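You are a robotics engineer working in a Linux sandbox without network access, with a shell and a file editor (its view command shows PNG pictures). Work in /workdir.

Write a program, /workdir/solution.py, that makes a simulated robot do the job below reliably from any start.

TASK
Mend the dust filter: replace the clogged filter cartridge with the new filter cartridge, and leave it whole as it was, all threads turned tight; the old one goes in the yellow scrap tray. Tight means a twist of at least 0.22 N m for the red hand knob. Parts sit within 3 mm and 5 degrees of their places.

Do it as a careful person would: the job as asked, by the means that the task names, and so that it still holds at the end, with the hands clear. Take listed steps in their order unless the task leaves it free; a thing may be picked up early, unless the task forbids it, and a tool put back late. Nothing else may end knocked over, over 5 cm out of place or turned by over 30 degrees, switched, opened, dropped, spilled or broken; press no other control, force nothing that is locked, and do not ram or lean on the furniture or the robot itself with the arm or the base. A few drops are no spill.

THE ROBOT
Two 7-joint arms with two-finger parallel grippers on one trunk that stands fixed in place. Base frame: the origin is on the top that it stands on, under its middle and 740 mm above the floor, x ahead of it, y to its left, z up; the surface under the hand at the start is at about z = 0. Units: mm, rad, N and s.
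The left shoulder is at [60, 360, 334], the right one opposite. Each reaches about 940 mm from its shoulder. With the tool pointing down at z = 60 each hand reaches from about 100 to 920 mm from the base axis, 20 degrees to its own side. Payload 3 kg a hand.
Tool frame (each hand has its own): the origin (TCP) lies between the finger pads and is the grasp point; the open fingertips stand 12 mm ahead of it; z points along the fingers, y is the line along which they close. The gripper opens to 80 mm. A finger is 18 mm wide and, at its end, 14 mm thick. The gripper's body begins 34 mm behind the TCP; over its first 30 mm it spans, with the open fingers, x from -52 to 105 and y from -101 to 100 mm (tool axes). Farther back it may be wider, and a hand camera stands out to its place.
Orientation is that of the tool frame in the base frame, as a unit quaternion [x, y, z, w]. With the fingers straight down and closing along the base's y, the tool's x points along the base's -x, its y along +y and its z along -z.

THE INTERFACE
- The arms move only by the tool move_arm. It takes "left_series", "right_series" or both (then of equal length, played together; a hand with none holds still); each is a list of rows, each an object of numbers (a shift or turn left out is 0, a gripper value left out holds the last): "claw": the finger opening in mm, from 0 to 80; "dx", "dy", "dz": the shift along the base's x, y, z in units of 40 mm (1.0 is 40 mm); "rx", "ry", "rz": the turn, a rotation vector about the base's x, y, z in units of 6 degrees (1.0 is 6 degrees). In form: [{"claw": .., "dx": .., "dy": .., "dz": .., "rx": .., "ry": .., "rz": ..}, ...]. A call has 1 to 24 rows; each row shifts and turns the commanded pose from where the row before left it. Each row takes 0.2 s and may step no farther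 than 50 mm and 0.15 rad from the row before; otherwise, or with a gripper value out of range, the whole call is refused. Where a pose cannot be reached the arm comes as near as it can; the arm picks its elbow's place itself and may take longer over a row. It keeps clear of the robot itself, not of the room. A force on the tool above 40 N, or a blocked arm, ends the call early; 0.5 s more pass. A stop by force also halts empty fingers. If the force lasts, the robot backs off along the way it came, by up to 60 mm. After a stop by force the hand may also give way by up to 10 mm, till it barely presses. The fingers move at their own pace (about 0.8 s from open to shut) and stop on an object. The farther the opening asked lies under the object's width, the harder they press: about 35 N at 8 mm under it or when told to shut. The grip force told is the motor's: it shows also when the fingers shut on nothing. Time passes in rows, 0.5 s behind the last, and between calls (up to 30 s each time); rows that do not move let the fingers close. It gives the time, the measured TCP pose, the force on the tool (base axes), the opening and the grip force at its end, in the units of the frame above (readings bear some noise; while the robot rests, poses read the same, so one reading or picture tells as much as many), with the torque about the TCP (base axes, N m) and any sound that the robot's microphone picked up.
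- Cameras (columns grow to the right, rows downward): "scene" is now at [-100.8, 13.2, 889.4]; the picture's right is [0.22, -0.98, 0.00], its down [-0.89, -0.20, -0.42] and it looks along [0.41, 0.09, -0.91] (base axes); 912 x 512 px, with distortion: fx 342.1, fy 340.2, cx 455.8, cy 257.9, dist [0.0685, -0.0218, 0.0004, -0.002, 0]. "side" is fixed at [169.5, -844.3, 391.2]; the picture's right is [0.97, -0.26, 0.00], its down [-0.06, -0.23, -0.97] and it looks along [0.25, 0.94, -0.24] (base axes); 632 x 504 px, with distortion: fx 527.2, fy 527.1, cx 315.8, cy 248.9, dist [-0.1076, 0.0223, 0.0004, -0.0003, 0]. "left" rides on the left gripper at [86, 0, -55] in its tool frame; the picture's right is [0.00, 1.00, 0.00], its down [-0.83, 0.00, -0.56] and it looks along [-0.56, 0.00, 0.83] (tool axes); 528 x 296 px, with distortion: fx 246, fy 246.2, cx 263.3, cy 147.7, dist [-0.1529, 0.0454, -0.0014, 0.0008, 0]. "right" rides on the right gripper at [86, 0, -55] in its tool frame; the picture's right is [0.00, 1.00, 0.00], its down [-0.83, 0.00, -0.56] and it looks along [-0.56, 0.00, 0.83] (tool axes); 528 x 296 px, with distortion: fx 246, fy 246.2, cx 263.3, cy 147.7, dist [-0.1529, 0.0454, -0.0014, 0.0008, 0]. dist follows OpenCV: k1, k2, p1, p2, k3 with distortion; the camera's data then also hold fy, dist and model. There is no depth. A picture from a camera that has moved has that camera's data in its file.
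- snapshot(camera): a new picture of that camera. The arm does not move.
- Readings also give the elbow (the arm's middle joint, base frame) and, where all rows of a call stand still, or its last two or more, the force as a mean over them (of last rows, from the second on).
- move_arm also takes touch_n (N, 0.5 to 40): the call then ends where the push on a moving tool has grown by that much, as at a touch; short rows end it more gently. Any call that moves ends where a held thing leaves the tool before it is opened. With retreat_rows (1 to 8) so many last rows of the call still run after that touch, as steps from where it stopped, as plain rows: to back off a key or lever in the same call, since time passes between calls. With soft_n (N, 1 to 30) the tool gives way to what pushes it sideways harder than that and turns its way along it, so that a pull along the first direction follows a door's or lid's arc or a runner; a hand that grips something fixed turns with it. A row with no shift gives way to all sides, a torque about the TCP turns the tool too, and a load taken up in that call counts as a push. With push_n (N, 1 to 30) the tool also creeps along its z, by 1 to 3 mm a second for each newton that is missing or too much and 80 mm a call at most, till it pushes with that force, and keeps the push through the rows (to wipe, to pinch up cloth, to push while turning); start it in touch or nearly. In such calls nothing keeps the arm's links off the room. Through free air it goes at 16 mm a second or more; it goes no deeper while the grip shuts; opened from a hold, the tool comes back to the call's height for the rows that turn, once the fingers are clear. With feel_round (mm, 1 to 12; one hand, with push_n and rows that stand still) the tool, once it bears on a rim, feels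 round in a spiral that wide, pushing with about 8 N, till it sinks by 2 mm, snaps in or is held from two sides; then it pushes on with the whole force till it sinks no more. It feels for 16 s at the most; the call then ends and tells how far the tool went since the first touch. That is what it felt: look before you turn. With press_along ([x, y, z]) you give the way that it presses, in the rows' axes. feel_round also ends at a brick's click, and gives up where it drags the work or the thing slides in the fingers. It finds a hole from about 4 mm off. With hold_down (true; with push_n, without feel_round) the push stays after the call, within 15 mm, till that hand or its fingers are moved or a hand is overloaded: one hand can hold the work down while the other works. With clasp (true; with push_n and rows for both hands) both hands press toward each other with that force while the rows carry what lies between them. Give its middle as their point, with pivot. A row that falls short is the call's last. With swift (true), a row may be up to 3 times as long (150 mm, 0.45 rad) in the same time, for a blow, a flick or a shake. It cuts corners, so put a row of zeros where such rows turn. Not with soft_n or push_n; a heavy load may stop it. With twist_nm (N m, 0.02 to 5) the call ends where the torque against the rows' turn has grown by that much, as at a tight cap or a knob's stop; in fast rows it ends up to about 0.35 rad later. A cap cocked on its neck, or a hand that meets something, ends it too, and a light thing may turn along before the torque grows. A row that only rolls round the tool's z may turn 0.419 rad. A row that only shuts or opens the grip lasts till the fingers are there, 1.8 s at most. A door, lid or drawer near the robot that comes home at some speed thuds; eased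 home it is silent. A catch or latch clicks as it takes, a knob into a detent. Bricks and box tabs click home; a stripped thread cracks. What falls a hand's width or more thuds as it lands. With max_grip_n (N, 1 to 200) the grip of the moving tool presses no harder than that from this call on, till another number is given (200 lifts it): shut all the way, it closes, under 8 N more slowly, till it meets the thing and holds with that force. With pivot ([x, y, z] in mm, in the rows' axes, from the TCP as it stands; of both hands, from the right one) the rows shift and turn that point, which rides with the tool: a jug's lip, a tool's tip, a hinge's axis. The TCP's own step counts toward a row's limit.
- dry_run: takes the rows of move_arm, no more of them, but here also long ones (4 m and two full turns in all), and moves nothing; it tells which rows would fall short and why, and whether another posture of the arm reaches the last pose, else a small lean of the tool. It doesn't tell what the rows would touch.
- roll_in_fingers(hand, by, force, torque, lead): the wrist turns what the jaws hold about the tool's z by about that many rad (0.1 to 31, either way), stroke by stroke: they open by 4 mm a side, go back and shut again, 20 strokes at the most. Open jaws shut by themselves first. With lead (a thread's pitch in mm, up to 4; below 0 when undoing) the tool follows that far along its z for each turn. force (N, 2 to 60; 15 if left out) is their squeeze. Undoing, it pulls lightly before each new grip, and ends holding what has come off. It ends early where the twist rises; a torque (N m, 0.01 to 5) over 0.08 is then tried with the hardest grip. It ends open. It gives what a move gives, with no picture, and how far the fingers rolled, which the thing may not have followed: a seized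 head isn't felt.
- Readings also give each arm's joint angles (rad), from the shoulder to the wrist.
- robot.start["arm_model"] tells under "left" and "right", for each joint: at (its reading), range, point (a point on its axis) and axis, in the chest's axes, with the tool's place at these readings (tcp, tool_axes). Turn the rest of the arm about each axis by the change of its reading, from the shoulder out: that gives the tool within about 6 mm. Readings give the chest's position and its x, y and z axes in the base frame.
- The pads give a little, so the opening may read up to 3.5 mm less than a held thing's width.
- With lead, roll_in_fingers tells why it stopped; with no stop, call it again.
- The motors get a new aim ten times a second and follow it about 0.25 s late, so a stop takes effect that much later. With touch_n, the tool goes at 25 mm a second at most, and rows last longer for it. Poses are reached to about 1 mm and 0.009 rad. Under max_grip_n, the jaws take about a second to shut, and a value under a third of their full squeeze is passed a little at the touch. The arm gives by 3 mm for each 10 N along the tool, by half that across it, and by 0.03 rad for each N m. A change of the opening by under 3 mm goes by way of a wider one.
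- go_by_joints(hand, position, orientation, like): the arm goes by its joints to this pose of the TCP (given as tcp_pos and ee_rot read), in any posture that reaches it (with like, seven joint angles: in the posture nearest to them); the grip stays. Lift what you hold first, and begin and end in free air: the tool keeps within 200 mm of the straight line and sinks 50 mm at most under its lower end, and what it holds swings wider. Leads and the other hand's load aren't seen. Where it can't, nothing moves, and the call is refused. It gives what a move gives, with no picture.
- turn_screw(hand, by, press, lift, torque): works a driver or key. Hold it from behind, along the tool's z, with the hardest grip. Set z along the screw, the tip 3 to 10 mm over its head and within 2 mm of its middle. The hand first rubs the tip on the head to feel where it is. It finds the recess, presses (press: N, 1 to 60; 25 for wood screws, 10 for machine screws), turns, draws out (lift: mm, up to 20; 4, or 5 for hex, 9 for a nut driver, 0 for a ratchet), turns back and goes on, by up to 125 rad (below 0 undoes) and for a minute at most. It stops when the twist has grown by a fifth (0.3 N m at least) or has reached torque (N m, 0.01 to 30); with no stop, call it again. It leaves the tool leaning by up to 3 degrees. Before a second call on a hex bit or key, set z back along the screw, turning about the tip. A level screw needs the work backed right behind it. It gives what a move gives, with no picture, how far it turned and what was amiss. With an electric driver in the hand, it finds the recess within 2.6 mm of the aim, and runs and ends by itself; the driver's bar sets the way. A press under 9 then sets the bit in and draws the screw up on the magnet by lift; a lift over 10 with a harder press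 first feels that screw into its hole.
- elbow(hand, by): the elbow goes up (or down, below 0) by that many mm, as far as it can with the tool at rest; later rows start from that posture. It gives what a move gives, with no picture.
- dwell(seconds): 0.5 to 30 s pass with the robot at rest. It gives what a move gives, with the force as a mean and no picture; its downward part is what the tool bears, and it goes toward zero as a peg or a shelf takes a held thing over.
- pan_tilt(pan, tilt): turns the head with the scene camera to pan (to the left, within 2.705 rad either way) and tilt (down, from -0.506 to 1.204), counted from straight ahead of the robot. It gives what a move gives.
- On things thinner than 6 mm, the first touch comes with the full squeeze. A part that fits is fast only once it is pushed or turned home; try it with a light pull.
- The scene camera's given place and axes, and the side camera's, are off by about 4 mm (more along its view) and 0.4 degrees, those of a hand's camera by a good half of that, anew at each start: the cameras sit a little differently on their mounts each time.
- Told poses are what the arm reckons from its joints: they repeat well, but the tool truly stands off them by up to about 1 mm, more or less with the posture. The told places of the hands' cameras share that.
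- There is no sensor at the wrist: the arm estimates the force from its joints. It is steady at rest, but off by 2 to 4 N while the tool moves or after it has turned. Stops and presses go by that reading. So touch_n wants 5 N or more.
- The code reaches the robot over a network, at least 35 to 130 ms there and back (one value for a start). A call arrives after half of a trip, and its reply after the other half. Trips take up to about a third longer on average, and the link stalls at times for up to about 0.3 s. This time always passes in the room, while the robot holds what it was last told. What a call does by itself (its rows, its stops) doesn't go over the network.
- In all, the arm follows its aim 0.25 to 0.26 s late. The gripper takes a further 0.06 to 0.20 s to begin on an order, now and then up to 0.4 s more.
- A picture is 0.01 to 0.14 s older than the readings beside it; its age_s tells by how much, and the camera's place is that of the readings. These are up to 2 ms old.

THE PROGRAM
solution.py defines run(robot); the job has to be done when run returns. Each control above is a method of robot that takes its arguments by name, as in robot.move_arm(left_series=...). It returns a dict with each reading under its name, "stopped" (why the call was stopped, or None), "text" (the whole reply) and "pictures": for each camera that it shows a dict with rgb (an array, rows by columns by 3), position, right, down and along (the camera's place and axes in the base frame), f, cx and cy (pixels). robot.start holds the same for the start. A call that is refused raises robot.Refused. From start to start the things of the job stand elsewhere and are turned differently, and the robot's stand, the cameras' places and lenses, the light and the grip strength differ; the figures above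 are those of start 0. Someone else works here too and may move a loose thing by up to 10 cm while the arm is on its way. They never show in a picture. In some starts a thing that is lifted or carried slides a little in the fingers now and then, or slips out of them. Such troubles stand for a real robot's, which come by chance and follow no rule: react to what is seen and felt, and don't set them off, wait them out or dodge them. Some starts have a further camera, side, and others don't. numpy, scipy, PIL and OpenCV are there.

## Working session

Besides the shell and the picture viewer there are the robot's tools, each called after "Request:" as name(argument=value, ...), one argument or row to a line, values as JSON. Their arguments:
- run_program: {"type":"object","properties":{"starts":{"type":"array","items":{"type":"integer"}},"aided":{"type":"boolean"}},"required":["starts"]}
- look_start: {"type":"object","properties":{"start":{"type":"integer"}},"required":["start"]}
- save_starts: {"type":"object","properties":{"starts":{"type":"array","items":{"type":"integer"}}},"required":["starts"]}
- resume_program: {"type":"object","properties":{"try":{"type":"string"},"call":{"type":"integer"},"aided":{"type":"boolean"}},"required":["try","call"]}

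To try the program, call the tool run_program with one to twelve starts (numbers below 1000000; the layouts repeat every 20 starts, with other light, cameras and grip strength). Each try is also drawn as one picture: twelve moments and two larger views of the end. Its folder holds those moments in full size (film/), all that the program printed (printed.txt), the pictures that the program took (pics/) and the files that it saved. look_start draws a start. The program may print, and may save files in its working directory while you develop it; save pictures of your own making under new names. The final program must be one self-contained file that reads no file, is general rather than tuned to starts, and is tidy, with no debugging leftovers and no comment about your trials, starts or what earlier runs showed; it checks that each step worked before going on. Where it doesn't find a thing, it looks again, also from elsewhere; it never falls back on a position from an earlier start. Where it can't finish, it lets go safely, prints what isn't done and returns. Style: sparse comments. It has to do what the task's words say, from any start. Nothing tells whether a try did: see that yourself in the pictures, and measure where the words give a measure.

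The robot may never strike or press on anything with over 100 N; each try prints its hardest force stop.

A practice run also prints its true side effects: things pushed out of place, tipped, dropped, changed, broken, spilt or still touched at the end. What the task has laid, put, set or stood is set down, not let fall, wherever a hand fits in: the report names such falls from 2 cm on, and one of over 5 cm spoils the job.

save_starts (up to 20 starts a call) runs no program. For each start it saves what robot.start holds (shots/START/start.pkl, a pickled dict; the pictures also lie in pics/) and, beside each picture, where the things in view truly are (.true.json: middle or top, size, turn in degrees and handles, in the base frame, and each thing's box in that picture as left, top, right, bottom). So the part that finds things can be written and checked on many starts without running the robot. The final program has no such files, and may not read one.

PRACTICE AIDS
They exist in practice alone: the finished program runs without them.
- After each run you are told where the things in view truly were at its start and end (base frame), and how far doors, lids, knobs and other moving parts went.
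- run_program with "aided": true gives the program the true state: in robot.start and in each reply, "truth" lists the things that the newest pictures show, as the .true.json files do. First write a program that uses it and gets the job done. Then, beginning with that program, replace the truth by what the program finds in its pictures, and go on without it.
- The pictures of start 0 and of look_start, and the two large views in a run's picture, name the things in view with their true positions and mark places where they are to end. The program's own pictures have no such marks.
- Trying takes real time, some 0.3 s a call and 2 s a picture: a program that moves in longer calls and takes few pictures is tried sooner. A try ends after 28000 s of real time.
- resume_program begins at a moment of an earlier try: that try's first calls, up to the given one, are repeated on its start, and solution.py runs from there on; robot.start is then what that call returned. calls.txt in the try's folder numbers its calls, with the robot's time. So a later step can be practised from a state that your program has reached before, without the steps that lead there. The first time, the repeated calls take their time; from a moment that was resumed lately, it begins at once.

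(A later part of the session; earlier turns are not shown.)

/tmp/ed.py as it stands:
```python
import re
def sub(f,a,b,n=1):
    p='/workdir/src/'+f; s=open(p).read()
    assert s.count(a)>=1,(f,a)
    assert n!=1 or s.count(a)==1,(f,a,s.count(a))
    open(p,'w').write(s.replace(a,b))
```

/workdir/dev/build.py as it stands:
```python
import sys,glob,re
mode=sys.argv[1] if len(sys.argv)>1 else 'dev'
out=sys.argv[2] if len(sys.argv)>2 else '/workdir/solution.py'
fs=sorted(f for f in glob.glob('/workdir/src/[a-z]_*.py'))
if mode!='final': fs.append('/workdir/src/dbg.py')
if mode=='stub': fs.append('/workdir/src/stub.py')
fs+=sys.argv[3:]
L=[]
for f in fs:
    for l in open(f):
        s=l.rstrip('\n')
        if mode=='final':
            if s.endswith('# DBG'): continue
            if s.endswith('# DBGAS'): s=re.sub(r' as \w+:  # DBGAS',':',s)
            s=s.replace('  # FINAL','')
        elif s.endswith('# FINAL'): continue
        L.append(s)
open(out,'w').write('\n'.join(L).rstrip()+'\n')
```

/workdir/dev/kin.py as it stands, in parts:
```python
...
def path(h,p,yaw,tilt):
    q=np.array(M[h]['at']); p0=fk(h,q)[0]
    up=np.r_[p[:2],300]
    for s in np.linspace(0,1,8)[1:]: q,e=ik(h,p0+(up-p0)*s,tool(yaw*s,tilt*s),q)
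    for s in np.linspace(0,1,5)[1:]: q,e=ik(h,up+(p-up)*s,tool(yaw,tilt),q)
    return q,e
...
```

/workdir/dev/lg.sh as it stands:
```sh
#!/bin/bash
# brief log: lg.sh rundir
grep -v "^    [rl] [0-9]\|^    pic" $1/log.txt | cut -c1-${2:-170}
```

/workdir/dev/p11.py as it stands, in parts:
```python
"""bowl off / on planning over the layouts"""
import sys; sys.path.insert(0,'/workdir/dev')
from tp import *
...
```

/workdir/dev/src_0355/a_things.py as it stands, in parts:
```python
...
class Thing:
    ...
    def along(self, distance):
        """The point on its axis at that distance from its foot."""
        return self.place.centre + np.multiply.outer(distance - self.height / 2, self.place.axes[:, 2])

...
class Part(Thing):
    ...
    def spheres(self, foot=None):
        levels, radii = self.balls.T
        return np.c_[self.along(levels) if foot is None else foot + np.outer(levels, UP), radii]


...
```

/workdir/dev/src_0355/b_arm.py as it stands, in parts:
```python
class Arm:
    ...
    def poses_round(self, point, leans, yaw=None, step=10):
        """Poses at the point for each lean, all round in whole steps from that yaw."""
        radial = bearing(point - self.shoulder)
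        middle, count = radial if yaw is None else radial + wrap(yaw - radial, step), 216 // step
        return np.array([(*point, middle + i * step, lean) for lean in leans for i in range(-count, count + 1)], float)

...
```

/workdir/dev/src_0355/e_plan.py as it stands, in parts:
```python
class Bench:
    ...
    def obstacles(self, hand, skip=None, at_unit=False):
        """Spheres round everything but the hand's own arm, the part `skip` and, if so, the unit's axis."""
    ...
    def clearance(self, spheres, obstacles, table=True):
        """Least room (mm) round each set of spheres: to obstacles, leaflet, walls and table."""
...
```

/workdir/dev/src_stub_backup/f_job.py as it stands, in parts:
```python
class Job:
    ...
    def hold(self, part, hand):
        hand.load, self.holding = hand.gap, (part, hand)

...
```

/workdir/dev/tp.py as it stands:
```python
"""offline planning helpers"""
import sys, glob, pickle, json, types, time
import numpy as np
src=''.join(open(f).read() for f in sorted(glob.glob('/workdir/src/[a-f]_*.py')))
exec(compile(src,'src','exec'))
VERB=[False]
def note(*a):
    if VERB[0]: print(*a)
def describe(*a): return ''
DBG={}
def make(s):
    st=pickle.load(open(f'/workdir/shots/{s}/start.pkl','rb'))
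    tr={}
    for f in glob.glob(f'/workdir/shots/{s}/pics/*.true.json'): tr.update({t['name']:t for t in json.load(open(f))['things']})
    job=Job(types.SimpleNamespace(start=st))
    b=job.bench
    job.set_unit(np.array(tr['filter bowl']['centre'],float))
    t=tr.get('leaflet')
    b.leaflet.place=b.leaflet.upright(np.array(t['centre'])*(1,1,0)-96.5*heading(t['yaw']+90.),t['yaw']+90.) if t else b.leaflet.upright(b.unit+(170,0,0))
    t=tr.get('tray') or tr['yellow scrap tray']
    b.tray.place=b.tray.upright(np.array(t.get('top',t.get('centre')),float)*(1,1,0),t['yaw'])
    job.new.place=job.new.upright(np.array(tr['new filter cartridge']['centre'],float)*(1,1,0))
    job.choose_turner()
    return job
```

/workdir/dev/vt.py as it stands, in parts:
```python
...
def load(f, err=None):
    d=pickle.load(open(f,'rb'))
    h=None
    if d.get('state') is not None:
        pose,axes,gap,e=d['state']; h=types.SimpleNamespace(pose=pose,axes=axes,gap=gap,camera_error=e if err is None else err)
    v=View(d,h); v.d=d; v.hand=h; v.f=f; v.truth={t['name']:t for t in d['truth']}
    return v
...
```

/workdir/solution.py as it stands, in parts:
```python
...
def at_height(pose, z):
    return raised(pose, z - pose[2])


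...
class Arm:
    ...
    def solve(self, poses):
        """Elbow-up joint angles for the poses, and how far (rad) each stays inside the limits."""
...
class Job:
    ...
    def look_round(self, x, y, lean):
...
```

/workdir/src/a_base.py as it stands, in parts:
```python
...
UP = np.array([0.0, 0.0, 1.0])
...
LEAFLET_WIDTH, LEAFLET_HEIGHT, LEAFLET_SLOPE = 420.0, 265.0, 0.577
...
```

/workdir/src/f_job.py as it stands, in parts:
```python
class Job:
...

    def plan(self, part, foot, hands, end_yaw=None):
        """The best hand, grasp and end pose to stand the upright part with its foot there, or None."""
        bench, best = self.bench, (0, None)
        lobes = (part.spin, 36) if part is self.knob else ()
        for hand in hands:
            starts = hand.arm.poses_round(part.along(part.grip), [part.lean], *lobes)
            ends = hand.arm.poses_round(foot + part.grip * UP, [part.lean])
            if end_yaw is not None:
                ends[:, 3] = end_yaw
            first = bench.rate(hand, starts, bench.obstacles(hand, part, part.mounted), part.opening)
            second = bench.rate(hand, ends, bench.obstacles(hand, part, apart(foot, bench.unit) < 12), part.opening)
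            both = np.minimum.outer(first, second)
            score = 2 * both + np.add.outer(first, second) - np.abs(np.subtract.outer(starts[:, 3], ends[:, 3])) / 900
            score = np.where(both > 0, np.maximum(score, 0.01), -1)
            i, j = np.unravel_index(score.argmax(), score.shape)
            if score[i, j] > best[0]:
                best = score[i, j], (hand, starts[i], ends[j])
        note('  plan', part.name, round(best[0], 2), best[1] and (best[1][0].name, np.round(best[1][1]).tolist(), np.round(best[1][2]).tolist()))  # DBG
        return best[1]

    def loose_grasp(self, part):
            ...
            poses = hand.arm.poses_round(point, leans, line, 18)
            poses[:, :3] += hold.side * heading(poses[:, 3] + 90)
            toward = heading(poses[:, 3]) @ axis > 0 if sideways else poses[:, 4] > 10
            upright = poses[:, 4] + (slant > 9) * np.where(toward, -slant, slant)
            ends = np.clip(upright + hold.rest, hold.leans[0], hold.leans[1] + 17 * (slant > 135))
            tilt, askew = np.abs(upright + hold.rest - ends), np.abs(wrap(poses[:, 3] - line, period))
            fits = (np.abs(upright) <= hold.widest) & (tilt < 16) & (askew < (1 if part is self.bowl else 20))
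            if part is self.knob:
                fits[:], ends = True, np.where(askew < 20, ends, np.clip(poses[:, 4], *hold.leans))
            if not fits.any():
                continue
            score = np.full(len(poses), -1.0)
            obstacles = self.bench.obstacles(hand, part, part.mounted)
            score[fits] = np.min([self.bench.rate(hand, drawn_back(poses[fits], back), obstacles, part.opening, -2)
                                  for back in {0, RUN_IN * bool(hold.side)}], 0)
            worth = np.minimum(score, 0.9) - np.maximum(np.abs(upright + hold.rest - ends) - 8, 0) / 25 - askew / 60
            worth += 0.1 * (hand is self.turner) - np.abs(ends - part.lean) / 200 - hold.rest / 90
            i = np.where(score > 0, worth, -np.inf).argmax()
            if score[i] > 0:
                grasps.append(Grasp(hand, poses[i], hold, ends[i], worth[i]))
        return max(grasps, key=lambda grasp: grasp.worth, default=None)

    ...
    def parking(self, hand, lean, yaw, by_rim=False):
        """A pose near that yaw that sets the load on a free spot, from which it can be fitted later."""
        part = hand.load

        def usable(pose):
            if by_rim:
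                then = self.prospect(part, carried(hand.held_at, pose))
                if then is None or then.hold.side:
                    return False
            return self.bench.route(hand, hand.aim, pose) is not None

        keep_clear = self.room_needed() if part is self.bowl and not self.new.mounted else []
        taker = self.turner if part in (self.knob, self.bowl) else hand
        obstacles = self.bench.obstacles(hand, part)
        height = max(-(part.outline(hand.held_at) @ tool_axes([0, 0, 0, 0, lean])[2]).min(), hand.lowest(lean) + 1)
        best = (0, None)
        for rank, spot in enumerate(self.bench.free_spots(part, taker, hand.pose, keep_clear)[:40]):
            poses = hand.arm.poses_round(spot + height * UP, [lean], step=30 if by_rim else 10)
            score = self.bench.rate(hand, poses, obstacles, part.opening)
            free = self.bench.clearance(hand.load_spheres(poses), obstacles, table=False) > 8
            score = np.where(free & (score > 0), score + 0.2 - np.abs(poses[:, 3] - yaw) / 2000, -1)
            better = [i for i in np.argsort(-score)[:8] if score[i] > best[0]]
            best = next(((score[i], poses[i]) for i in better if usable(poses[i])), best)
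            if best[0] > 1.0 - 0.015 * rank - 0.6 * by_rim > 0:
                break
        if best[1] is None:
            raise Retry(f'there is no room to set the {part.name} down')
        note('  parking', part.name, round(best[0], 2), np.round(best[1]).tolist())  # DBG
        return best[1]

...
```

```bash
cd /workdir && cat > /tmp/e8.py <<'EOF'
import sys; sys.path.insert(0,'dev')
from ed import sub
sub('f_job.py', '''    def plan(self, part, foot, hands, end_yaw=None):
        """The best hand, grasp and end pose to stand the upright part with its foot there, or None."""
        bench, best = self.bench, (0, None)
        lobes = (part.spin, 36) if part is self.knob else ()
        for hand in hands:
            starts = hand.arm.poses_round(part.along(part.grip), [part.lean], *lobes)
            ends = hand.arm.poses_round(foot + part.grip * UP, [part.lean])
''', '''    def turn_cost(self, part, turn):
        """How bad it is to turn the part on its way: the bowl should go back just as it was."""
        return np.abs(turn) / 1500 + 0.5 * (part is self.bowl) * (np.abs(turn) > 1)

    def plan(self, part, foot, hands, end_yaw=None):
        """The best hand, grasp and end pose to stand the upright part with its foot there, or None."""
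        bench, best = self.bench, (0, None)
        yaws = (part.spin, 36) if part is self.knob else (0, 10)
        for hand in hands:
            starts = hand.arm.poses_round(part.along(part.grip), [part.lean], *yaws)
            ends = hand.arm.poses_round(foot + part.grip * UP, [part.lean], 0)
''')
sub('f_job.py', '''            score = 2 * both + np.add.outer(first, second) - np.abs(np.subtract.outer(starts[:, 3], ends[:, 3])) / 900
''', '''            score = 2 * both + np.add.outer(first, second) - 2 * self.turn_cost(part, starts[:, 3:4] - ends[:, 3])
''')
sub('f_job.py', '''            worth = np.minimum(score, 0.9) - np.maximum(np.abs(upright + hold.rest - ends) - 8, 0) / 25 - askew / 60
''', '''            worth = np.minimum(score, 0.9) + score / 100 - np.maximum(tilt - 8, 0) / 25 - askew / 60
''')
sub('f_job.py', '''                fits[:], ends = True, np.where(askew < 20, ends, np.clip(poses[:, 4], *hold.leans))
''', '''                fits[:], ends = True, np.where(askew < 20, ends, np.clip(poses[:, 4], *hold.leans))
                tilt = np.abs(upright - ends)
''')
sub('f_job.py', '''            poses = hand.arm.poses_round(spot + height * UP, [lean], step=30 if by_rim else 10)
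''', '''            poses = hand.arm.poses_round(spot + height * UP, [lean], yaw, 30 if by_rim else 10)
''')
sub('f_job.py', '''            score = np.where(free & (score > 0), score + 0.2 - np.abs(poses[:, 3] - yaw) / 2000, -1)
''', '''            score = np.where(free & (score > 0), score + 1 - self.turn_cost(part, poses[:, 3] - yaw), -1)
''')
sub('f_job.py', '''            if best[0] > 1.0 - 0.015 * rank - 0.6 * by_rim > 0:
                break
''', '''            good_enough = (0.7 if by_rim else 1.8) - 0.015 * rank
            if best[0] > good_enough:
                break
''')
EOF
cp -r src dev/src_0435; python3 /tmp/e8.py; (python3 dev/p11.py 0 10 > /tmp/a.txt & python3 dev/p11.py 10 20 > /tmp/b.txt; wait); cat /tmp/a.txt /tmp/b.txt
```

```text
0 knob [207. 112.  99.] 1.82 pick r 54 30 park [167. -68.  54.] 1.8 old 2.36 new 3.76 refit 50 50 3.62 net 0 1s
1 knob [407. 152.  91.] 1.67 pick r 54 30 park [167. -68.  54.] 1.8 old 2.25 new 2.36 refit 50 50 3.62 net 0 1s
2 knob [187. 142. 108.] 1.59 pick r 54 30 park [127.  62.  54.] 1.84 old 2.38 new 2.82 refit 50 50 4.2 net 0 2s
3 knob [337. 152.  96.] 1.74 pick r 54 30 park [157.  -8.  54.] 1.88 old 1.78 new 2.62 refit 60 60 3.62 net 0 2s
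4 knob [ 397. -228.  115.] 1.51 pick r 54 30 park [157. -48.  54.] 1.68 old 1.83 new 3.63 refit 40 40 3.64 net 0 2s
5 knob [207.  12. 181.] 1.65 pick r 54 30 park [167. -88.  54.] 1.69 old 2.18 new 2.91 refit 60 60 3.31 net 0 2s
6 knob [197.  82. -19.] 1.69 pick r 54 30 park [157. -98.  54.] 1.59 old 2.32 new 3.31 refit 70 70 3.04 net 0 2s
7 knob [207.  -8. 101.] 1.58 pick r 54 30 park [ 187. -108.   54.] 1.63 old 2.11 new 4.55 refit 60 60 3.1 net 0 2s
8 knob [207.  12.  55.] 1.7 pick r -18 30 park [167. 132. -18.] 1.98 old 2.31 new 3.54 refit -20 -20 3.98 net 0 1s
9 knob [187.  12.  39.] 1.56 pick r 54 30 park [ 207. -108.   54.] 1.75 old 2.35 new 3.81 refit 60 60 3.49 net 0 2s
10 knob [167. 142. 108.] 1.3 pick r 54 30 park [127.  62.  54.] 1.84 old 2.17 new 1.22 refit 50 50 4.2 net 0 2s
11 knob [207.  62.  95.] 1.92 pick r 54 30 park [167. -58.  54.] 1.86 old 2.31 new 3.6 refit 50 50 3.81 net 0 1s
12 knob [187.  -8. 121.] 1.52 pick r 54 30 park [ 367. -348.   54.] 1.7 old 2.22 new 1.88 refit 10 10 3.87 net 0 2s
13 knob [207.  12. 181.] 1.65 pick r 54 30 park [167. -88.  54.] 1.69 old 2.19 new 2.88 refit 60 60 3.31 net 0 2s
14 knob [337. 152.  96.] 1.74 pick r 54 30 park [ 357. -328.   54.] 1.66 old 2.0 new 2.3 refit 20 20 3.53 net 0 2s
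15 knob [207. 112.  99.] 1.82 pick r 54 30 park [167. -88.  54.] 1.69 old 2.35 new 4.53 refit 60 60 3.31 net 0 1s
16 knob [207. 112.  99.] 1.82 pick r 54 30 park [187. -28.  54.] 1.79 old 2.51 new 3.43 refit 30 30 4.22 net 0 1s
17 knob [207. 112.  99.] 1.82 pick r 54 30 park [187. -28.  54.] 1.79 old 2.3 new 2.59 refit 30 30 4.22 net 0 1s
18 knob [347. -58. 138.] 1.6 pick r 54 30 park [147. 102. -16.] 1.51 old 2.19 new 3.33 refit -10 -10 3.69 net -70 2s
19 knob [187.  12.  39.] 1.56 pick r 54 30 park [ 207. -108.   54.] 1.75 old 2.3 new 4.49 refit 60 60 3.49 net 0 1s
```

```bash
cd /workdir && cat > /tmp/e9.py <<'EOF'
import sys; sys.path.insert(0,'dev')
from ed import sub
sub('f_job.py', "0.5 * (part is self.bowl) * (np.abs(turn) > 1)", "0.7 * (part is self.bowl and not part.fallen) * (np.abs(turn) > 1)")
sub('f_job.py', "(0.7 if by_rim else 1.8)", "(1.2 if by_rim else 1.8)")
EOF
python3 /tmp/e9.py; python3 dev/p11.py 18 19;  python3 dev/p11.py 2 3; python3 dev/build.py dev
```

```text
18 knob [347. -58. 138.] 1.6 pick r 54 30 park [127.  62.  54.] 1.84 old 2.19 new 3.33 refit 50 50 4.2 net 0 2s
2 knob [187. 142. 108.] 1.59 pick r 54 30 park [127.  62.  54.] 1.84 old 2.38 new 2.82 refit 50 50 4.2 net 0 2s
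```

```bash
cd /workdir && cat > dev/x_dry.py <<'EOF'
def run(robot):
    job = Job(robot)
    job.look_round(330, 380, 34)
    out = []
    for hand in job.hands:
        for spot in [(3, 121), (60, 70), (80, 160), (60, 230), (0, 200), (130, 330), (100, 480), (-80, 150), (0, -150), (80, 0)]:
            if hand.name == 'right' and spot[1] > 400: continue
            poses = hand.arm.poses_round(np.array([*spot, 18.]), (0, 25, 50), step=30)
            q, m = hand.arm.solve(poses)
            for pose, mm in zip(poses, m):
                if mm < 0.03: continue
                keep = hand.aim, hand.aim_axes
                rows = hand.rows(at_height(pose, 250)) + hand.rows(pose)
                hand.aim, hand.aim_axes = keep
                def merged(rs):
                    return {k: sum(r[k] for r in rs) for k in ('dx', 'dy', 'dz')}, rs
                big = []
                for i in range(0, len(rows), 3):
                    rs = rows[i:i + 3]
                    R = Rotation.identity()
                    for r in rs: R = Rotation.from_rotvec(6 * np.array([r['rx'], r['ry'], r['rz']]), degrees=True) * R
                    w = R.as_rotvec(degrees=True) / 6
                    big.append(dict(merged(rs)[0], rx=float(w[0]), ry=float(w[1]), rz=float(w[2])))
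                try:
                    text = robot.dry_run(**{hand.name + '_series': big})['text']
                except robot.Refused as e:
                    text = 'REFUSED ' + str(e)
                out.append((hand.name, pose, mm, len(big), text))
    pickle.dump(out, open('dry.pkl', 'wb'))
    print(len(out))
EOF
python3 dev/build.py dev solution.py dev/x_dry.py
```

```text
(no output)
```

Request:
run_program(
  starts=[15],
  aided=true,
)

```text
start 15: the program ran to its end; ended at 37 s after 449 calls; force stops 0; side effects: none; picture: runs/033_start15/film.png
truly, at the start (base frame, mm): new filter cartridge middle [322.0, -315.0, 38.0], turned 29.0 degrees; filter bowl middle [327.0, 12.0, 94.0], turned -90.0 degrees; red hand knob middle [327.0, 11.0, 160.0], turned -90.0 degrees; clogged filter cartridge middle [327.0, 12.0, 78.0], turned -90.0 degrees; tray top [379.0, 308.0, 4.0], turned -59.0 degrees; leaflet middle [605.0, 40.0, 133.0], turned -86.0 degrees
truly, at the end (base frame, mm): new filter cartridge middle [322.0, -315.0, 38.0], turned 29.0 degrees; filter bowl middle [327.0, 12.0, 94.0], turned -90.0 degrees; red hand knob middle [327.0, 11.0, 160.0], turned -90.0 degrees; clogged filter cartridge middle [327.0, 12.0, 78.0], turned -90.0 degrees; tray top [379.0, 308.0, 4.0], turned -59.0 degrees; yellow scrap tray middle [379.0, 308.0, 18.0], turned -59.0 degrees
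444
```

```bash
cd /workdir && python3 dev/build.py dev; cat > /tmp/q4.py <<'EOF'
import sys,re,collections; sys.path.insert(0,'/workdir/dev')
from tp import *
job=make(15); b=job.bench; b.leaflet_width=LEAFLET_WIDTH; b.tray.place=None; job.new.place=None
out=pickle.load(open('/workdir/runs/033_start15/dry.pkl','rb'))
c=collections.Counter(re.sub(r'[-\d.]+','#',t)[:260] for *_,t in out)
for k,v in c.most_common(9): print(v,k.replace('\n',' | '))
H={h.name:h for h in job.hands}
spots={}
for name,pose,m,n,t in out:
    h=H[name]; obs=b.obstacles(h)
    q,_=h.arm.solve(pose); r=b.clearance(h.arm.spheres(q,63),obs,table=False)[0]
    ok='every row' in t
    spots.setdefault((name[0],int(pose[0]),int(pose[1])),[]).append((ok,int(pose[3]),int(pose[4]),int(r),round(m,1)))
for k,v in spots.items():
    print(k,len(v),'ok:',[x[1:] for x in v if x[0]][:12],'best failing room',sorted([x[3] for x in v if not x[0]])[-3:])
EOF
python3 /tmp/q4.py
```

```text
50 right hand would fall short: row #, #, #, # (row #: the arm would meet the other arm; short by # mm and # rad; no clear posture reaches the last pose from here)
46 every row is in reach
17 left hand would fall short: row #, #, # (row #: the arm would meet the robot's body; short by # mm and # rad; no clear posture reaches the last pose from here; it does with the tool turned by [#, #, #] rad about the base axes)
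17 left hand would fall short: row #, #, # (row #: the arm would meet the robot's body; short by # mm and # rad; no clear posture reaches the last pose from here)
16 right hand would fall short: row #, #, #, # (row #: the arm would meet the other arm; short by # mm and # rad; no clear posture reaches the last pose from here; it does with the tool turned by [#, #, #] rad about the base axes)
15 right hand would fall short: row #, #, # (row #: the arm would meet the robot's body; short by # mm and # rad; no clear posture reaches the last pose from here; it does with the tool turned by [#, #, #] rad about the base axes)
14 right hand would fall short: row #, #, #, # (row #: the arm would meet the robot's body; short by # mm and # rad; another posture of the arm reaches the last pose)
13 left hand would fall short: row #, # (row #: the arm would meet the robot's body; short by # mm and # rad; no clear posture reaches the last pose from here)
11 right hand would fall short: row #, #, # (row #: the arm would meet the robot's body; short by # mm and # rad; no clear posture reaches the last pose from here)
('r', 3, 121) 31 ok: [] best failing room [-26, -14, -3]
('r', 60, 70) 32 ok: [(30, 25, -14, np.float64(0.7)), (60, 25, -37, np.float64(0.7)), (30, 50, 5, np.float64(0.9)), (60, 50, -8, np.float64(1.0))] best failing room [-25, -23, 3]
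('r', 80, 160) 32 ok: [(57, 0, -46, np.float64(0.6)), (87, 0, -46, np.float64(0.6)), (117, 0, -46, np.float64(0.6)), (-32, 25, 11, np.float64(0.7)), (-2, 25, 5, np.float64(0.9)), (237, 25, -33, np.float64(0.0)), (-62, 50, -17, np.float64(0.5)), (-32, 50, 19, np.float64(0.8)), (-2, 50, 16, np.float64(1.0))] best failing room [-20, -16, -8]
('r', 60, 230) 34 ok: [] best failing room [-17, -11, 6]
('r', 0, 200) 33 ok: [(-53, 50, -18, np.float64(0.6))] best failing room [-33, -22, -11]
('r', 130, 330) 28 ok: [] best failing room [-39, -37, -36]
('r', -80, 150) 33 ok: [] best failing room [-25, -18, -14]
('r', 0, -150) 18 ok: [(45, 25, 2, np.float64(0.1)), (75, 25, -18, np.float64(0.1)), (135, 25, 0, np.float64(0.1))] best failing room [0, 9, 18]
('r', 80, 0) 33 ok: [(-33, 25, -32, np.float64(0.4)), (26, 25, -36, np.float64(0.4)), (-3, 50, -27, np.float64(0.5)), (26, 50, -26, np.float64(0.7))] best failing room [-22, -21, -21]
('l', 3, 121) 18 ok: [(-193, 25, 1, np.float64(0.1)), (-193, 50, 9, np.float64(0.2))] best failing room [-2, 8, 8]
('l', 60, 70) 31 ok: [(30, 25, -11, np.float64(0.2))] best failing room [2, 3, 5]
('l', 80, 160) 18 ok: [(-144, 25, -14, np.float64(0.1)), (-114, 25, 3, np.float64(0.0)), (-84, 25, 33, np.float64(0.0)), (-54, 25, 19, np.float64(0.0)), (-24, 25, 19, np.float64(0.0)), (-174, 50, 10, np.float64(0.1)), (-84, 50, -30, np.float64(0.3)), (-54, 50, -8, np.float64(0.3)), (-24, 50, 26, np.float64(0.2))] best failing room [5, 18, 26]
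('l', 60, 230) 5 ok: [(-90, 50, -7, np.float64(0.1))] best failing room [-10, 4, 6]
('l', 0, 200) 9 ok: [(-140, 50, 35, np.float64(0.2)), (-50, 50, -16, np.float64(0.2))] best failing room [11, 19, 19]
('l', 100, 480) 5 ok: [(71, 50, -104, np.float64(0.1)), (101, 50, -109, np.float64(0.1))] best failing room [-80, -53, 5]
('l', -80, 150) 18 ok: [(-183, 25, 26, np.float64(0.2)), (-153, 25, 31, np.float64(0.2)), (-123, 25, 24, np.float64(0.2)), (-213, 50, 38, np.float64(0.3)), (-183, 50, 75, np.float64(0.4))] best failing room [9, 12, 32]
('l', 0, -150) 33 ok: [] best failing room [-20, -13, -8]
('l', 80, 0) 33 ok: [(-26, 25, -36, np.float64(0.4)), (-26, 50, -26, np.float64(0.7)), (3, 50, -27, np.float64(0.5))] best failing room [-22, -21, -21]
```

Request:
run_program(
  starts=[87,88,89,90,91,92,93,94,95,96,97,98],
  aided=true,
)

```text
start 87: the program ran to its end; ended at 419 s after 245 calls; force stops 0; side effects: none; picture: runs/034_start87/film.png
truly, at the start (base frame, mm): new filter cartridge middle [314.0, -463.0, 38.0], turned -164.0 degrees; filter bowl middle [327.0, -88.0, 94.0], turned -90.0 degrees; red hand knob middle [327.0, -89.0, 160.0], turned -90.0 degrees; clogged filter cartridge middle [327.0, -88.0, 78.0], turned -90.0 degrees; tray top [238.0, 159.0, 4.0], turned -67.0 degrees; leaflet middle [596.0, -63.0, 133.0], turned -87.0 degrees
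truly, at the end (base frame, mm): new filter cartridge middle [328.0, -88.0, 78.0], turned -154.0 degrees; filter bowl middle [327.0, -87.0, 94.0], turned -90.0 degrees; red hand knob middle [327.0, -87.0, 160.0], turned 75.0 degrees; clogged filter cartridge middle [237.0, 159.0, 42.0], turned -104.0 degrees; tray top [238.0, 159.0, 4.0], turned -67.0 degrees
The knob is tight: it bore 0.44 N m.
The filter is mended.
418.6

start 88: the program ran to its end; ended at 456 s after 251 calls; force stops 0; side effects: none; picture: runs/034_start88/film.png
truly, at the start (base frame, mm): new filter cartridge middle [190.0, -194.0, 38.0], turned 104.0 degrees; filter bowl middle [327.0, 112.0, 94.0], turned -90.0 degrees; red hand knob middle [327.0, 111.0, 160.0], turned -90.0 degrees; clogged filter cartridge middle [327.0, 112.0, 78.0], turned -90.0 degrees; tray top [329.0, 418.0, 4.0], turned -68.0 degrees; leaflet middle [607.0, 169.0, 133.0], turned -89.0 degrees; yellow scrap tray middle [329.0, 418.0, 18.0], turned -68.0 degrees
truly, at the end (base frame, mm): new filter cartridge middle [328.0, 112.0, 78.0], turned 64.0 degrees; filter bowl middle [326.0, 112.0, 94.0], turned -91.0 degrees; red hand knob middle [326.0, 111.0, 160.0], turned -124.0 degrees; clogged filter cartridge middle [325.0, 421.0, 42.0], turned -40.0 degrees; tray top [329.0, 418.0, 4.0], turned -68.0 degrees; yellow scrap tray middle [329.0, 418.0, 18.0], turned -68.0 degrees
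The knob is tight: it bore 0.47 N m.
The filter is mended.
456.3

start 89: the program ran to its end; ended at 451 s after 251 calls; force stops 0; side effects: none; picture: runs/034_start89/film.png
truly, at the start (base frame, mm): new filter cartridge middle [337.0, -219.0, 38.0], turned -62.0 degrees; filter bowl middle [327.0, 12.0, 94.0], turned -90.0 degrees; red hand knob middle [327.0, 11.0, 160.0], turned -90.0 degrees; clogged filter cartridge middle [327.0, 12.0, 78.0], turned -90.0 degrees; tray top [219.0, 235.0, 4.0], turned -128.0 degrees; leaflet middle [588.0, -43.0, 133.0], turned -98.0 degrees
truly, at the end (base frame, mm): new filter cartridge middle [328.0, 12.0, 78.0], turned -62.0 degrees; filter bowl middle [327.0, 12.0, 94.0], turned -90.0 degrees; red hand knob middle [326.0, 11.0, 160.0], turned -127.0 degrees; clogged filter cartridge middle [220.0, 236.0, 42.0], turned -90.0 degrees; tray top [219.0, 235.0, 4.0], turned -128.0 degrees; yellow scrap tray middle [219.0, 235.0, 18.0], turned -128.0 degrees
The knob is tight: it bore 0.68 N m.
The filter is mended.
450.4

start 90: the program ran to its end; ended at 427 s after 247 calls; force stops 0; side effects: none; picture: runs/034_start90/film.png
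truly, at the start (base frame, mm): new filter cartridge middle [97.0, -99.0, 38.0], turned 117.0 degrees; filter bowl middle [227.0, -38.0, 94.0], turned -90.0 degrees; red hand knob middle [227.0, -39.0, 160.0], turned -90.0 degrees; clogged filter cartridge middle [227.0, -38.0, 78.0], turned -90.0 degrees; tray top [296.0, 260.0, 4.0], turned -75.0 degrees; leaflet middle [495.0, -80.0, 133.0], turned -89.0 degrees; yellow scrap tray middle [296.0, 260.0, 18.0], turned -75.0 degrees
truly, at the end (base frame, mm): new filter cartridge middle [227.0, -38.0, 78.0], turned 137.0 degrees; filter bowl middle [227.0, -39.0, 94.0], turned -90.0 degrees; red hand knob middle [226.0, -38.0, 160.0], turned -159.0 degrees; clogged filter cartridge middle [296.0, 260.0, 42.0], turned -50.0 degrees; tray top [296.0, 260.0, 4.0], turned -75.0 degrees; yellow scrap tray middle [296.0, 260.0, 18.0], turned -75.0 degrees
The knob is tight: it bore 0.53 N m.
The filter is mended.
427.2

start 91: the program ran to its end; ended at 501 s after 285 calls; force stops 0; side effects: none; picture: runs/034_start91/film.png
truly, at the start (base frame, mm): new filter cartridge middle [257.0, -353.0, 38.0], turned -157.0 degrees; filter bowl middle [327.0, -38.0, 94.0], turned -90.0 degrees; red hand knob middle [327.0, -39.0, 160.0], turned -90.0 degrees; clogged filter cartridge middle [327.0, -38.0, 78.0], turned -90.0 degrees; tray top [362.0, 263.0, 4.0], turned -121.0 degrees; leaflet middle [600.0, 9.0, 133.0], turned -91.0 degrees; yellow scrap tray middle [362.0, 263.0, 18.0], turned -121.0 degrees
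truly, at the end (base frame, mm): new filter cartridge middle [327.0, -38.0, 78.0], turned -147.0 degrees; filter bowl middle [327.0, -37.0, 94.0], turned -85.0 degrees; red hand knob middle [326.0, -39.0, 160.0], turned -133.0 degrees; clogged filter cartridge middle [362.0, 265.0, 42.0], turned -90.0 degrees; tray top [362.0, 263.0, 4.0], turned -121.0 degrees; yellow scrap tray middle [362.0, 263.0, 18.0], turned -121.0 degrees
Trying again: the bowl did not go home.
The knob is tight: it bore 0.53 N m.
The filter is mended.
500.7

start 92: the program ran to its end; ended at 478 s after 269 calls; force stops 0; side effects: none; picture: runs/034_start92/film.png
truly, at the start (base frame, mm): new filter cartridge middle [43.0, -160.0, 38.0], turned 171.0 degrees; filter bowl middle [327.0, -88.0, 94.0], turned -90.0 degrees; red hand knob middle [327.0, -89.0, 160.0], turned -90.0 degrees; clogged filter cartridge middle [327.0, -88.0, 78.0], turned -90.0 degrees; tray top [246.0, 157.0, 4.0], turned -60.0 degrees; leaflet middle [583.0, -216.0, 133.0], turned -94.0 degrees
truly, at the end (base frame, mm): new filter cartridge middle [328.0, -88.0, 78.0], turned 172.0 degrees; filter bowl middle [328.0, -88.0, 94.0], turned -90.0 degrees; red hand knob middle [327.0, -89.0, 160.0], turned -103.0 degrees; clogged filter cartridge middle [249.0, 159.0, 42.0], turned -98.0 degrees; tray top [246.0, 157.0, 4.0], turned -60.0 degrees; leaflet middle [583.0, -216.0, 133.0], turned -94.0 degrees
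Trying again: the clogged cartridge slipped out of the fingers.
The knob is tight: it bore 0.59 N m.
The filter is mended.
477.9

start 93: the program ran to its end; ended at 806 s after 477 calls; force stops 0; side effects: none; picture: runs/034_start93/film.png
truly, at the start (base frame, mm): new filter cartridge middle [265.0, -215.0, 38.0], turned 87.0 degrees; filter bowl middle [327.0, -88.0, 94.0], turned -90.0 degrees; red hand knob middle [327.0, -89.0, 160.0], turned -90.0 degrees; clogged filter cartridge middle [327.0, -88.0, 78.0], turned -90.0 degrees; tray top [232.0, 179.0, 4.0], turned -83.0 degrees; leaflet middle [614.0, -76.0, 133.0], turned -89.0 degrees
truly, at the end (base frame, mm): new filter cartridge middle [327.0, -88.0, 78.0], turned 97.0 degrees; filter bowl middle [327.0, -87.0, 94.0], turned 169.0 degrees; red hand knob middle [328.0, -89.0, 160.0], turned -62.0 degrees; clogged filter cartridge middle [234.0, 181.0, 42.0], turned -117.0 degrees; tray top [232.0, 179.0, 4.0], turned -83.0 degrees; yellow scrap tray middle [232.0, 179.0, 18.0], turned -83.0 degrees
Trying again: the knob slipped out of the fingers.
Trying again: the bowl slipped out of the fingers.
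Trying again: the knob does not stand upright yet.
Trying again: the bowl does not stand upright yet.
Trying again: the bowl does not stand upright yet.
The knob is tight: it bore 0.49 N m.
The filter is mended.
805.5

start 94: the program ran to its end; ended at 455 s after 273 calls; force stops 1, the hardest at 40 N; side effects: none; picture: runs/034_start94/film.png
truly, at the start (base frame, mm): new filter cartridge middle [129.0, -172.0, 38.0], turned -140.0 degrees; filter bowl middle [277.0, -88.0, 94.0], turned -90.0 degrees; red hand knob middle [277.0, -89.0, 160.0], turned -90.0 degrees; clogged filter cartridge middle [277.0, -88.0, 78.0], turned -90.0 degrees; tray top [134.0, 102.0, 4.0], turned -86.0 degrees; leaflet middle [549.0, -112.0, 133.0], turned -89.0 degrees
truly, at the end (base frame, mm): new filter cartridge middle [277.0, -87.0, 78.0], turned -150.0 degrees; filter bowl middle [277.0, -88.0, 94.0], turned -87.0 degrees; red hand knob middle [276.0, -87.0, 160.0], turned 151.0 degrees; clogged filter cartridge middle [135.0, 100.0, 42.0], turned -101.0 degrees; tray top [134.0, 102.0, 4.0], turned -86.0 degrees
Trying again: the bowl slipped out of the fingers.
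The knob is tight: it bore 0.64 N m.
The filter is mended.
455.3

start 95: the program ran to its end; ended at 508 s after 283 calls; force stops 0; side effects: none; picture: runs/034_start95/film.png
truly, at the start (base frame, mm): new filter cartridge middle [322.0, -315.0, 38.0], turned 29.0 degrees; filter bowl middle [327.0, 12.0, 94.0], turned -90.0 degrees; red hand knob middle [327.0, 11.0, 160.0], turned -90.0 degrees; clogged filter cartridge middle [327.0, 12.0, 78.0], turned -90.0 degrees; tray top [379.0, 308.0, 4.0], turned -59.0 degrees; leaflet middle [605.0, 40.0, 133.0], turned -86.0 degrees
truly, at the end (base frame, mm): new filter cartridge middle [327.0, 12.0, 78.0], turned 33.0 degrees; filter bowl middle [327.0, 13.0, 94.0], turned -94.0 degrees; red hand knob middle [328.0, 12.0, 160.0], turned -26.0 degrees; clogged filter cartridge middle [377.0, 310.0, 42.0], turned -84.0 degrees; tray top [379.0, 308.0, 4.0], turned -59.0 degrees; yellow scrap tray middle [379.0, 308.0, 18.0], turned -59.0 degrees
Trying again: the knob slipped out of the fingers.
Trying again: the bowl slipped out of the fingers.
The knob is tight: it bore 0.60 N m.
The filter is mended.
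507.9

start 96: the program ran to its end; ended at 454 s after 249 calls; force stops 0; side effects: none; picture: runs/034_start96/film.png
truly, at the start (base frame, mm): new filter cartridge middle [217.0, -249.0, 38.0], turned 114.0 degrees; filter bowl middle [327.0, 12.0, 94.0], turned -90.0 degrees; red hand knob middle [327.0, 11.0, 160.0], turned -90.0 degrees; clogged filter cartridge middle [327.0, 12.0, 78.0], turned -90.0 degrees; tray top [403.0, 328.0, 4.0], turned -63.0 degrees; leaflet middle [583.0, -77.0, 133.0], turned -98.0 degrees
truly, at the end (base frame, mm): new filter cartridge middle [327.0, 12.0, 78.0], turned 114.0 degrees; filter bowl middle [327.0, 12.0, 94.0], turned -90.0 degrees; red hand knob middle [326.0, 11.0, 160.0], turned -124.0 degrees; clogged filter cartridge middle [407.0, 332.0, 42.0], turned -91.0 degrees; tray top [403.0, 328.0, 4.0], turned -63.0 degrees; yellow scrap tray middle [403.0, 328.0, 18.0], turned -63.0 degrees
The knob is tight: it bore 0.54 N m.
The filter is mended.
454.0

start 97: the program ran to its end; ended at 469 s after 270 calls; force stops 0; side effects: none; picture: runs/034_start97/film.png
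truly, at the start (base frame, mm): new filter cartridge middle [168.0, -252.0, 38.0], turned -56.0 degrees; filter bowl middle [327.0, 12.0, 94.0], turned -90.0 degrees; red hand knob middle [327.0, 11.0, 160.0], turned -90.0 degrees; clogged filter cartridge middle [327.0, 12.0, 78.0], turned -90.0 degrees; tray top [299.0, 294.0, 4.0], turned -96.0 degrees; leaflet middle [587.0, 3.0, 133.0], turned -96.0 degrees
truly, at the end (base frame, mm): new filter cartridge middle [327.0, 12.0, 78.0], turned -56.0 degrees; filter bowl middle [326.0, 12.0, 94.0], turned -90.0 degrees; red hand knob middle [327.0, 11.0, 160.0], turned -93.0 degrees; clogged filter cartridge middle [301.0, 292.0, 42.0], turned -98.0 degrees; tray top [299.0, 294.0, 4.0], turned -96.0 degrees; yellow scrap tray middle [299.0, 294.0, 18.0], turned -96.0 degrees
Trying again: the clogged cartridge slipped out of the fingers.
The knob is tight: it bore 0.51 N m.
The filter is mended.
469.0

start 98: the program ran to its end; ended at 466 s after 278 calls; force stops 0; side effects: none; picture: runs/034_start98/film.png
truly, at the start (base frame, mm): new filter cartridge middle [230.0, -248.0, 38.0], turned -138.0 degrees; filter bowl middle [227.0, -38.0, 94.0], turned -90.0 degrees; red hand knob middle [227.0, -39.0, 160.0], turned -90.0 degrees; clogged filter cartridge middle [227.0, -38.0, 78.0], turned -90.0 degrees; tray top [267.0, 237.0, 4.0], turned -73.0 degrees; leaflet middle [503.0, -57.0, 133.0], turned -87.0 degrees
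truly, at the end (base frame, mm): new filter cartridge middle [230.0, -248.0, 38.0], turned -138.0 degrees; filter bowl middle [78.0, 87.0, 53.0], turned 67.0 degrees; red hand knob middle [346.0, -78.0, 12.0], turned 111.0 degrees; clogged filter cartridge middle [269.0, 233.0, 42.0], turned -110.0 degrees; tray top [267.0, 237.0, 4.0], turned -73.0 degrees; yellow scrap tray middle [267.0, 237.0, 18.0], turned -73.0 degrees
Trying again: the bowl slipped out of the fingers.
Trying again: no hand could take the bowl where it was.
Trying again: there is no room to set the bowl down.
Trying again: there is no room to set the bowl down.
Trying again: something is under the bowl.
Trying again: something is under the bowl.
Trying again: something is under the bowl.
Trying again: something is under the bowl.
Trying again: something is under the bowl.
Trying again: something is under the bowl.
Trying again: something is under the bowl.
Trying again: something is under the bowl.
Trying again: something is under the bowl.
Trying again: something is under the bowl.
Trying again: something is under the bowl.
Trying again: something is under the bowl.
Trying again: something is under the bowl.
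Stopped: it went wrong too often. Not done: stand the knob and the bowl ready; fit the new cartridge; put the bowl back; screw the knob on and tighten it; clear the hands.
```

```bash
cd /workdir && dev/lg.sh runs/034_start98 165 | grep -v "^  plan" | sed -n 17,75p; echo; grep -n -B3 -A3 "above 40\|force" runs/034_start94/log.txt | cut -c1-250 | head -20
```

```text
  gauge -0.8
STEP take the knob off 43.9
  knob [226.3, -38.3, 160.0] slant 0 spin -17 fit 0.82 ERR [-0.7, -0.3, 0.0] tilt 0 dspin 0
  parking knob 1.2 [346.0, -78.0, 16.0, 28.0, 0.0]
  down knob 3.0
STEP take the bowl off 148.5
  locate bowl [227.0, -38.3, 94.0] slant 0 spin -8 fit 0.48 ERR [-0.0, -0.3, 0.0] tilt 0 dspin 9
  pinpoint bowl [226.7, -38.4, 94.0] slant 0 spin -8 fit 0.48 ERR [-0.3, -0.4, 0.0] tilt 0 dspin 9
  loose bowl 1.01 right [227.0, -38.0, 148.0, 54.0, 30.0] 108 30
  parking bowl 1.84 [126.0, 62.0, 108.0, 54.0, 30.0]
RETRY the bowl slipped out of the fingers 168.7 22.6
  sighted bowl [115.0, -66.2, 40.0] slant 89 spin -112 fit 0.36 ERR [-3.0, -1.2, 0.0] tilt 90 dspin 33
  stance bowl [116.9, -66.1, 40.0] slant 89 spin -112 fit 0.49 ERR [-1.1, -1.1, 0.0] tilt 90 dspin 33
  askew bowl [115.6, -66.1, 36.5] slant 87 spin 153 fit 0.51 ERR [-2.4, -1.1, -3.5] tilt 90 dspin 11
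STEP put the clogged cartridge in the tray 195.2
  locate clogged cartridge [225.2, -38.2, 77.5] slant 0 spin 3 fit 0.89 ERR [-1.8, -0.2, 0.0] tilt 0 dspin 21
  pinpoint clogged cartridge [225.2, -38.2, 77.5] slant 0 spin 3 fit 0.89 ERR [-1.8, -0.2, 0.0] tilt 0 dspin 21
  down clogged cartridge -0.9
  locate clogged cartridge [267.7, 233.0, 41.5] slant 0 spin -18 fit 0.80 ERR [-1.3, 0.0, 0.0] tilt 0 dspin 19
  pinpoint clogged cartridge [267.7, 233.0, 41.5] slant 0 spin -18 fit 0.80 ERR [-1.3, 0.0, 0.0] tilt 0 dspin 19
  tray [265.6, 236.4, 17.5] slant 0 spin 106 fit 0.66 ERR [-1.4, -0.6, 0.0] tilt 0 dspin 35
STEP stand the knob and the bowl ready 226.7
  drag bowl 2.81 ('right', array([125., -72.,  91.,  23.,  20.]), array([-17.,  42.,   0.]))
RETRY no hand could take the bowl where it was 247.6 234.6
  sighted bowl [110.4, -40.0, 40.0] slant 89 spin -112 fit 0.37 ERR [-2.6, -1.0, 0.0] tilt 90 dspin 35
  stance bowl [112.6, -39.2, 40.0] slant 89 spin -114 fit 0.52 ERR [-0.4, -0.2, 0.0] tilt 90 dspin 33
  askew bowl [112.3, -39.2, 39.0] slant 88 spin 154 fit 0.53 ERR [-0.7, -0.2, -1.0] tilt 90 dspin 14
  locate bowl [112.3, -39.9, 40.0] slant 89 spin -113 fit 0.52 ERR [-0.7, -0.9, 0.0] tilt 90 dspin 34
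  pinpoint bowl [112.3, -39.9, 40.0] slant 89 spin -113 fit 0.52 ERR [-0.7, -0.9, 0.0] tilt 90 dspin 34
  loose bowl -0.5 right [113.0, 21.0, 44.0, 50.0, 46.0] 7 46
RETRY there is no room to set the bowl down 287.7 260.9
  parking bowl 1.45 [126.0, 122.0, 43.0, -10.0, 46.0]
  down bowl -1.9
  sighted bowl [75.1, 87.4, 40.0] slant 89 spin 170 fit 0.36 ERR [-0.9, -1.6, 0.0] tilt 90 dspin 18
  stance bowl [74.5, 88.8, 40.0] slant 89 spin 169 fit 0.46 ERR [-1.5, -0.2, 0.0] tilt 90 dspin 17
  askew bowl [74.2, 89.2, 38.5] slant 88 spin 86 fit 0.47 ERR [-1.8, 0.2, -1.5] tilt 90 dspin 6
  locate bowl [74.9, 88.4, 40.0] slant 89 spin 170 fit 0.49 ERR [-1.1, -0.6, 0.0] tilt 90 dspin 18
  pinpoint bowl [74.9, 88.4, 40.0] slant 89 spin 170 fit 0.49 ERR [-1.1, -0.6, 0.0] tilt 90 dspin 18
  loose bowl -0.36 right [128.0, 118.0, 44.0, -10.0, 46.0] 7 46
RETRY there is no room to set the bowl down 355.6 339.4
  parking bowl 1.46 [126.0, 122.0, 42.0, -10.0, 46.0]
  down bowl 44.7
RETRY something is under the bowl 365.0 339.4
  parking bowl 1.46 [126.0, 122.0, 42.0, -10.0, 46.0]
  down bowl 44.4
RETRY something is under the bowl 371.3 339.4
  parking bowl 1.46 [126.0, 122.0, 42.0, -10.0, 46.0]
  down bowl 43.8
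RETRY something is under the bowl 377.9 339.4
  parking bowl 1.46 [126.0, 122.0, 42.0, -10.0, 46.0]
  down bowl 43.4
RETRY something is under the bowl 384.1 339.4
  parking bowl 1.47 [126.0, 122.0, 43.0, -10.0, 46.0]
  down bowl 43.0
RETRY something is under the bowl 390.8 339.4
  parking bowl 1.46 [126.0, 122.0, 42.0, -10.0, 46.0]
  down bowl 41.6
RETRY something is under the bowl 397.4 339.4
  parking bowl 1.46 [126.0, 122.0, 42.0, -10.0, 46.0]

87-  parking knob 1.56 [297.0, 152.0, 16.0, 150.0, 0.0]
88-    r 142.2 [276.1, -88.1, 205.9, 199.9, 0.2] e [-0.6, -0.3, 2.9, -0.3, 0.2] F [-0.9, -1.3, -4.9] T 0.47 g 41.6 q [1.3, -0.4, -0.5, 2.8, -0.3, 0.7, -2.4]   
89-    r 145.7 [296.7, 151.7, 51.6, 150.1, -0.1] e [0.0, -0.5, 0.6, -0.1, -0.1] F [-1.3, -1.2, -5.1] T 0.64 g 41.2 q [1.5, 0.6, -0.3, 2.1, 0.4, 0.5, -1.7]   
90:    r 147.9 [296.5, 152.5, 20.2, 150.1, -0.1] e [-0.2, 0.3, 6.2, -0.1, -0.1] F [-0.3, 0.6, 0.1] T -0.09 g 41.2 q [1.5, 0.6, -0.3, 2.1, 0.4, 0.5, -1.8] {'touch_n': 8} stopped in row 2 (right hand): the force on the tool changed by as much as was as
91-  down knob 4.2
92-    r 148.9 [296.5, 151.3, 20.5, 150.1, -0.1] e [0.0, -1.2, 0.3, 0.0, 0.0] F [0.3, 0.1, -0.5] T -0.04 g 63.4 q [1.5, 0.6, -0.3, 2.1, 0.4, 0.4, -1.8]   
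93-    r 150.0 [296.3, 151.5, 64.9, 150.1, 0.0] e [-0.2, -1.0, -0.3, -0.0, 0.1] F [0.9, 1.1, -0.9] T -0.09 g 63.4 q [1.5, 0.5, -0.3, 2.1, 0.3, 0.5, -1.7]   
--
108-  parking bowl 1.64 [357.0, -348.0, 109.0, 54.0, 30.0]
109-    r 166.7 [276.6, -89.0, 295.8, 54.1, 30.4] e [-0.2, -0.1, 0.8, 0.1, 0.4] F [0.9, 0.7, -2.1] T 0.02 g 39.3 q [0.9, -0.2, 0.0, 2.4, -0.0, 1.5, -0.0]   
110-    r 170.5 [356.7, -347.5, 143.9, 54.1, 30.4] e [0.0, 0.3, 0.3, 0.1, 0.4] F [-0.3, -0.2, -1.4] T 0.05 g 39.3 q [0.5, -0.1, -0.3, 2.8, -0.5, 1.0, -0.4]   
111:    r 172.8 [357.0, -347.6, 108.2, 54.1, 30.4] e [0.3, 0.2, 19.6, 0.1, 0.4] F [0.9, 0.8, 0.7] T 0.07 g 39.3 q [0.5, -0.0, -0.3, 2.8, -0.5, 0.9, -0.3] {'touch_n': 8} stopped in row 3 (right hand): the force on the tool changed by as much as was as
112-  down bowl -0.4
113-    r 173.8 [356.9, -347.6, 108.1, 54.1, 30.4] e [-0.1, 0.0, -0.1, 0.0, 0.0] F [0.5, 0.2, 1.0] T -0.01 g 61.4 q [0.5, -0.0, -0.3, 2.8, -0.5, 0.9, -0.3]   
114-    r 174.9 [356.8, -346.8, 153.9, 54.1, 30.3] e [-0.2, 0.8, 0.7, -0.0, -0.1] F [1.3, 1.4, -1.3] T -0.06 g 61.4 q [0.5, -0.2, -0.3, 2.8, -0.5, 1.0, -0.4]   
--
127-    r 189.0 [276.7, -88.3, 250.8, -19.6, 55.0] e [-0.3, -0.2, -0.2, 0.4, 0.0] F [-0.1, 0.2, -0.6] T -0.01 g 54.8 q [0.5, -0.1, 0.0, 2.5, 0.7, 1.5, 0.5]   
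128-    r 192.5 [134.5, 100.8, 121.3, -30.0, 55.0] e [-0.6, 0.4, -0.2, -0.0, -0.0] F [-0.1, 1.4, -0.5] T 0.2 g 54.5 q [0.8, 0.3, 0.3, 2.5, 1.3, 0.9, 0.5]   
129-    r 193.3 [135.1, 100.7, 113.2, -30.0, 55.1] e [-0.0, 0.3, 0.2, -0.0, 0.1] F [0.3, 0.8, 1.0] T 0.12 g 54.5 q [0.8, 0.3, 0.3, 2.5, 1.3, 0.9, 0.5]   
130:    r 196.1 [135.3, 100.3, 67.7, -30.0, 55.0] e [0.2, -0.1, 19.7, -0.0, -0.0] F [0.4, -1.3, 0.3] T -0.06 g 54.5 q [0.8, 0.4, 0.3, 2.4, 1.4, 0.8, 0.4] {'touch_n': 8} stopped in row 4 (right hand): the force on the tool changed by as much as was as
```

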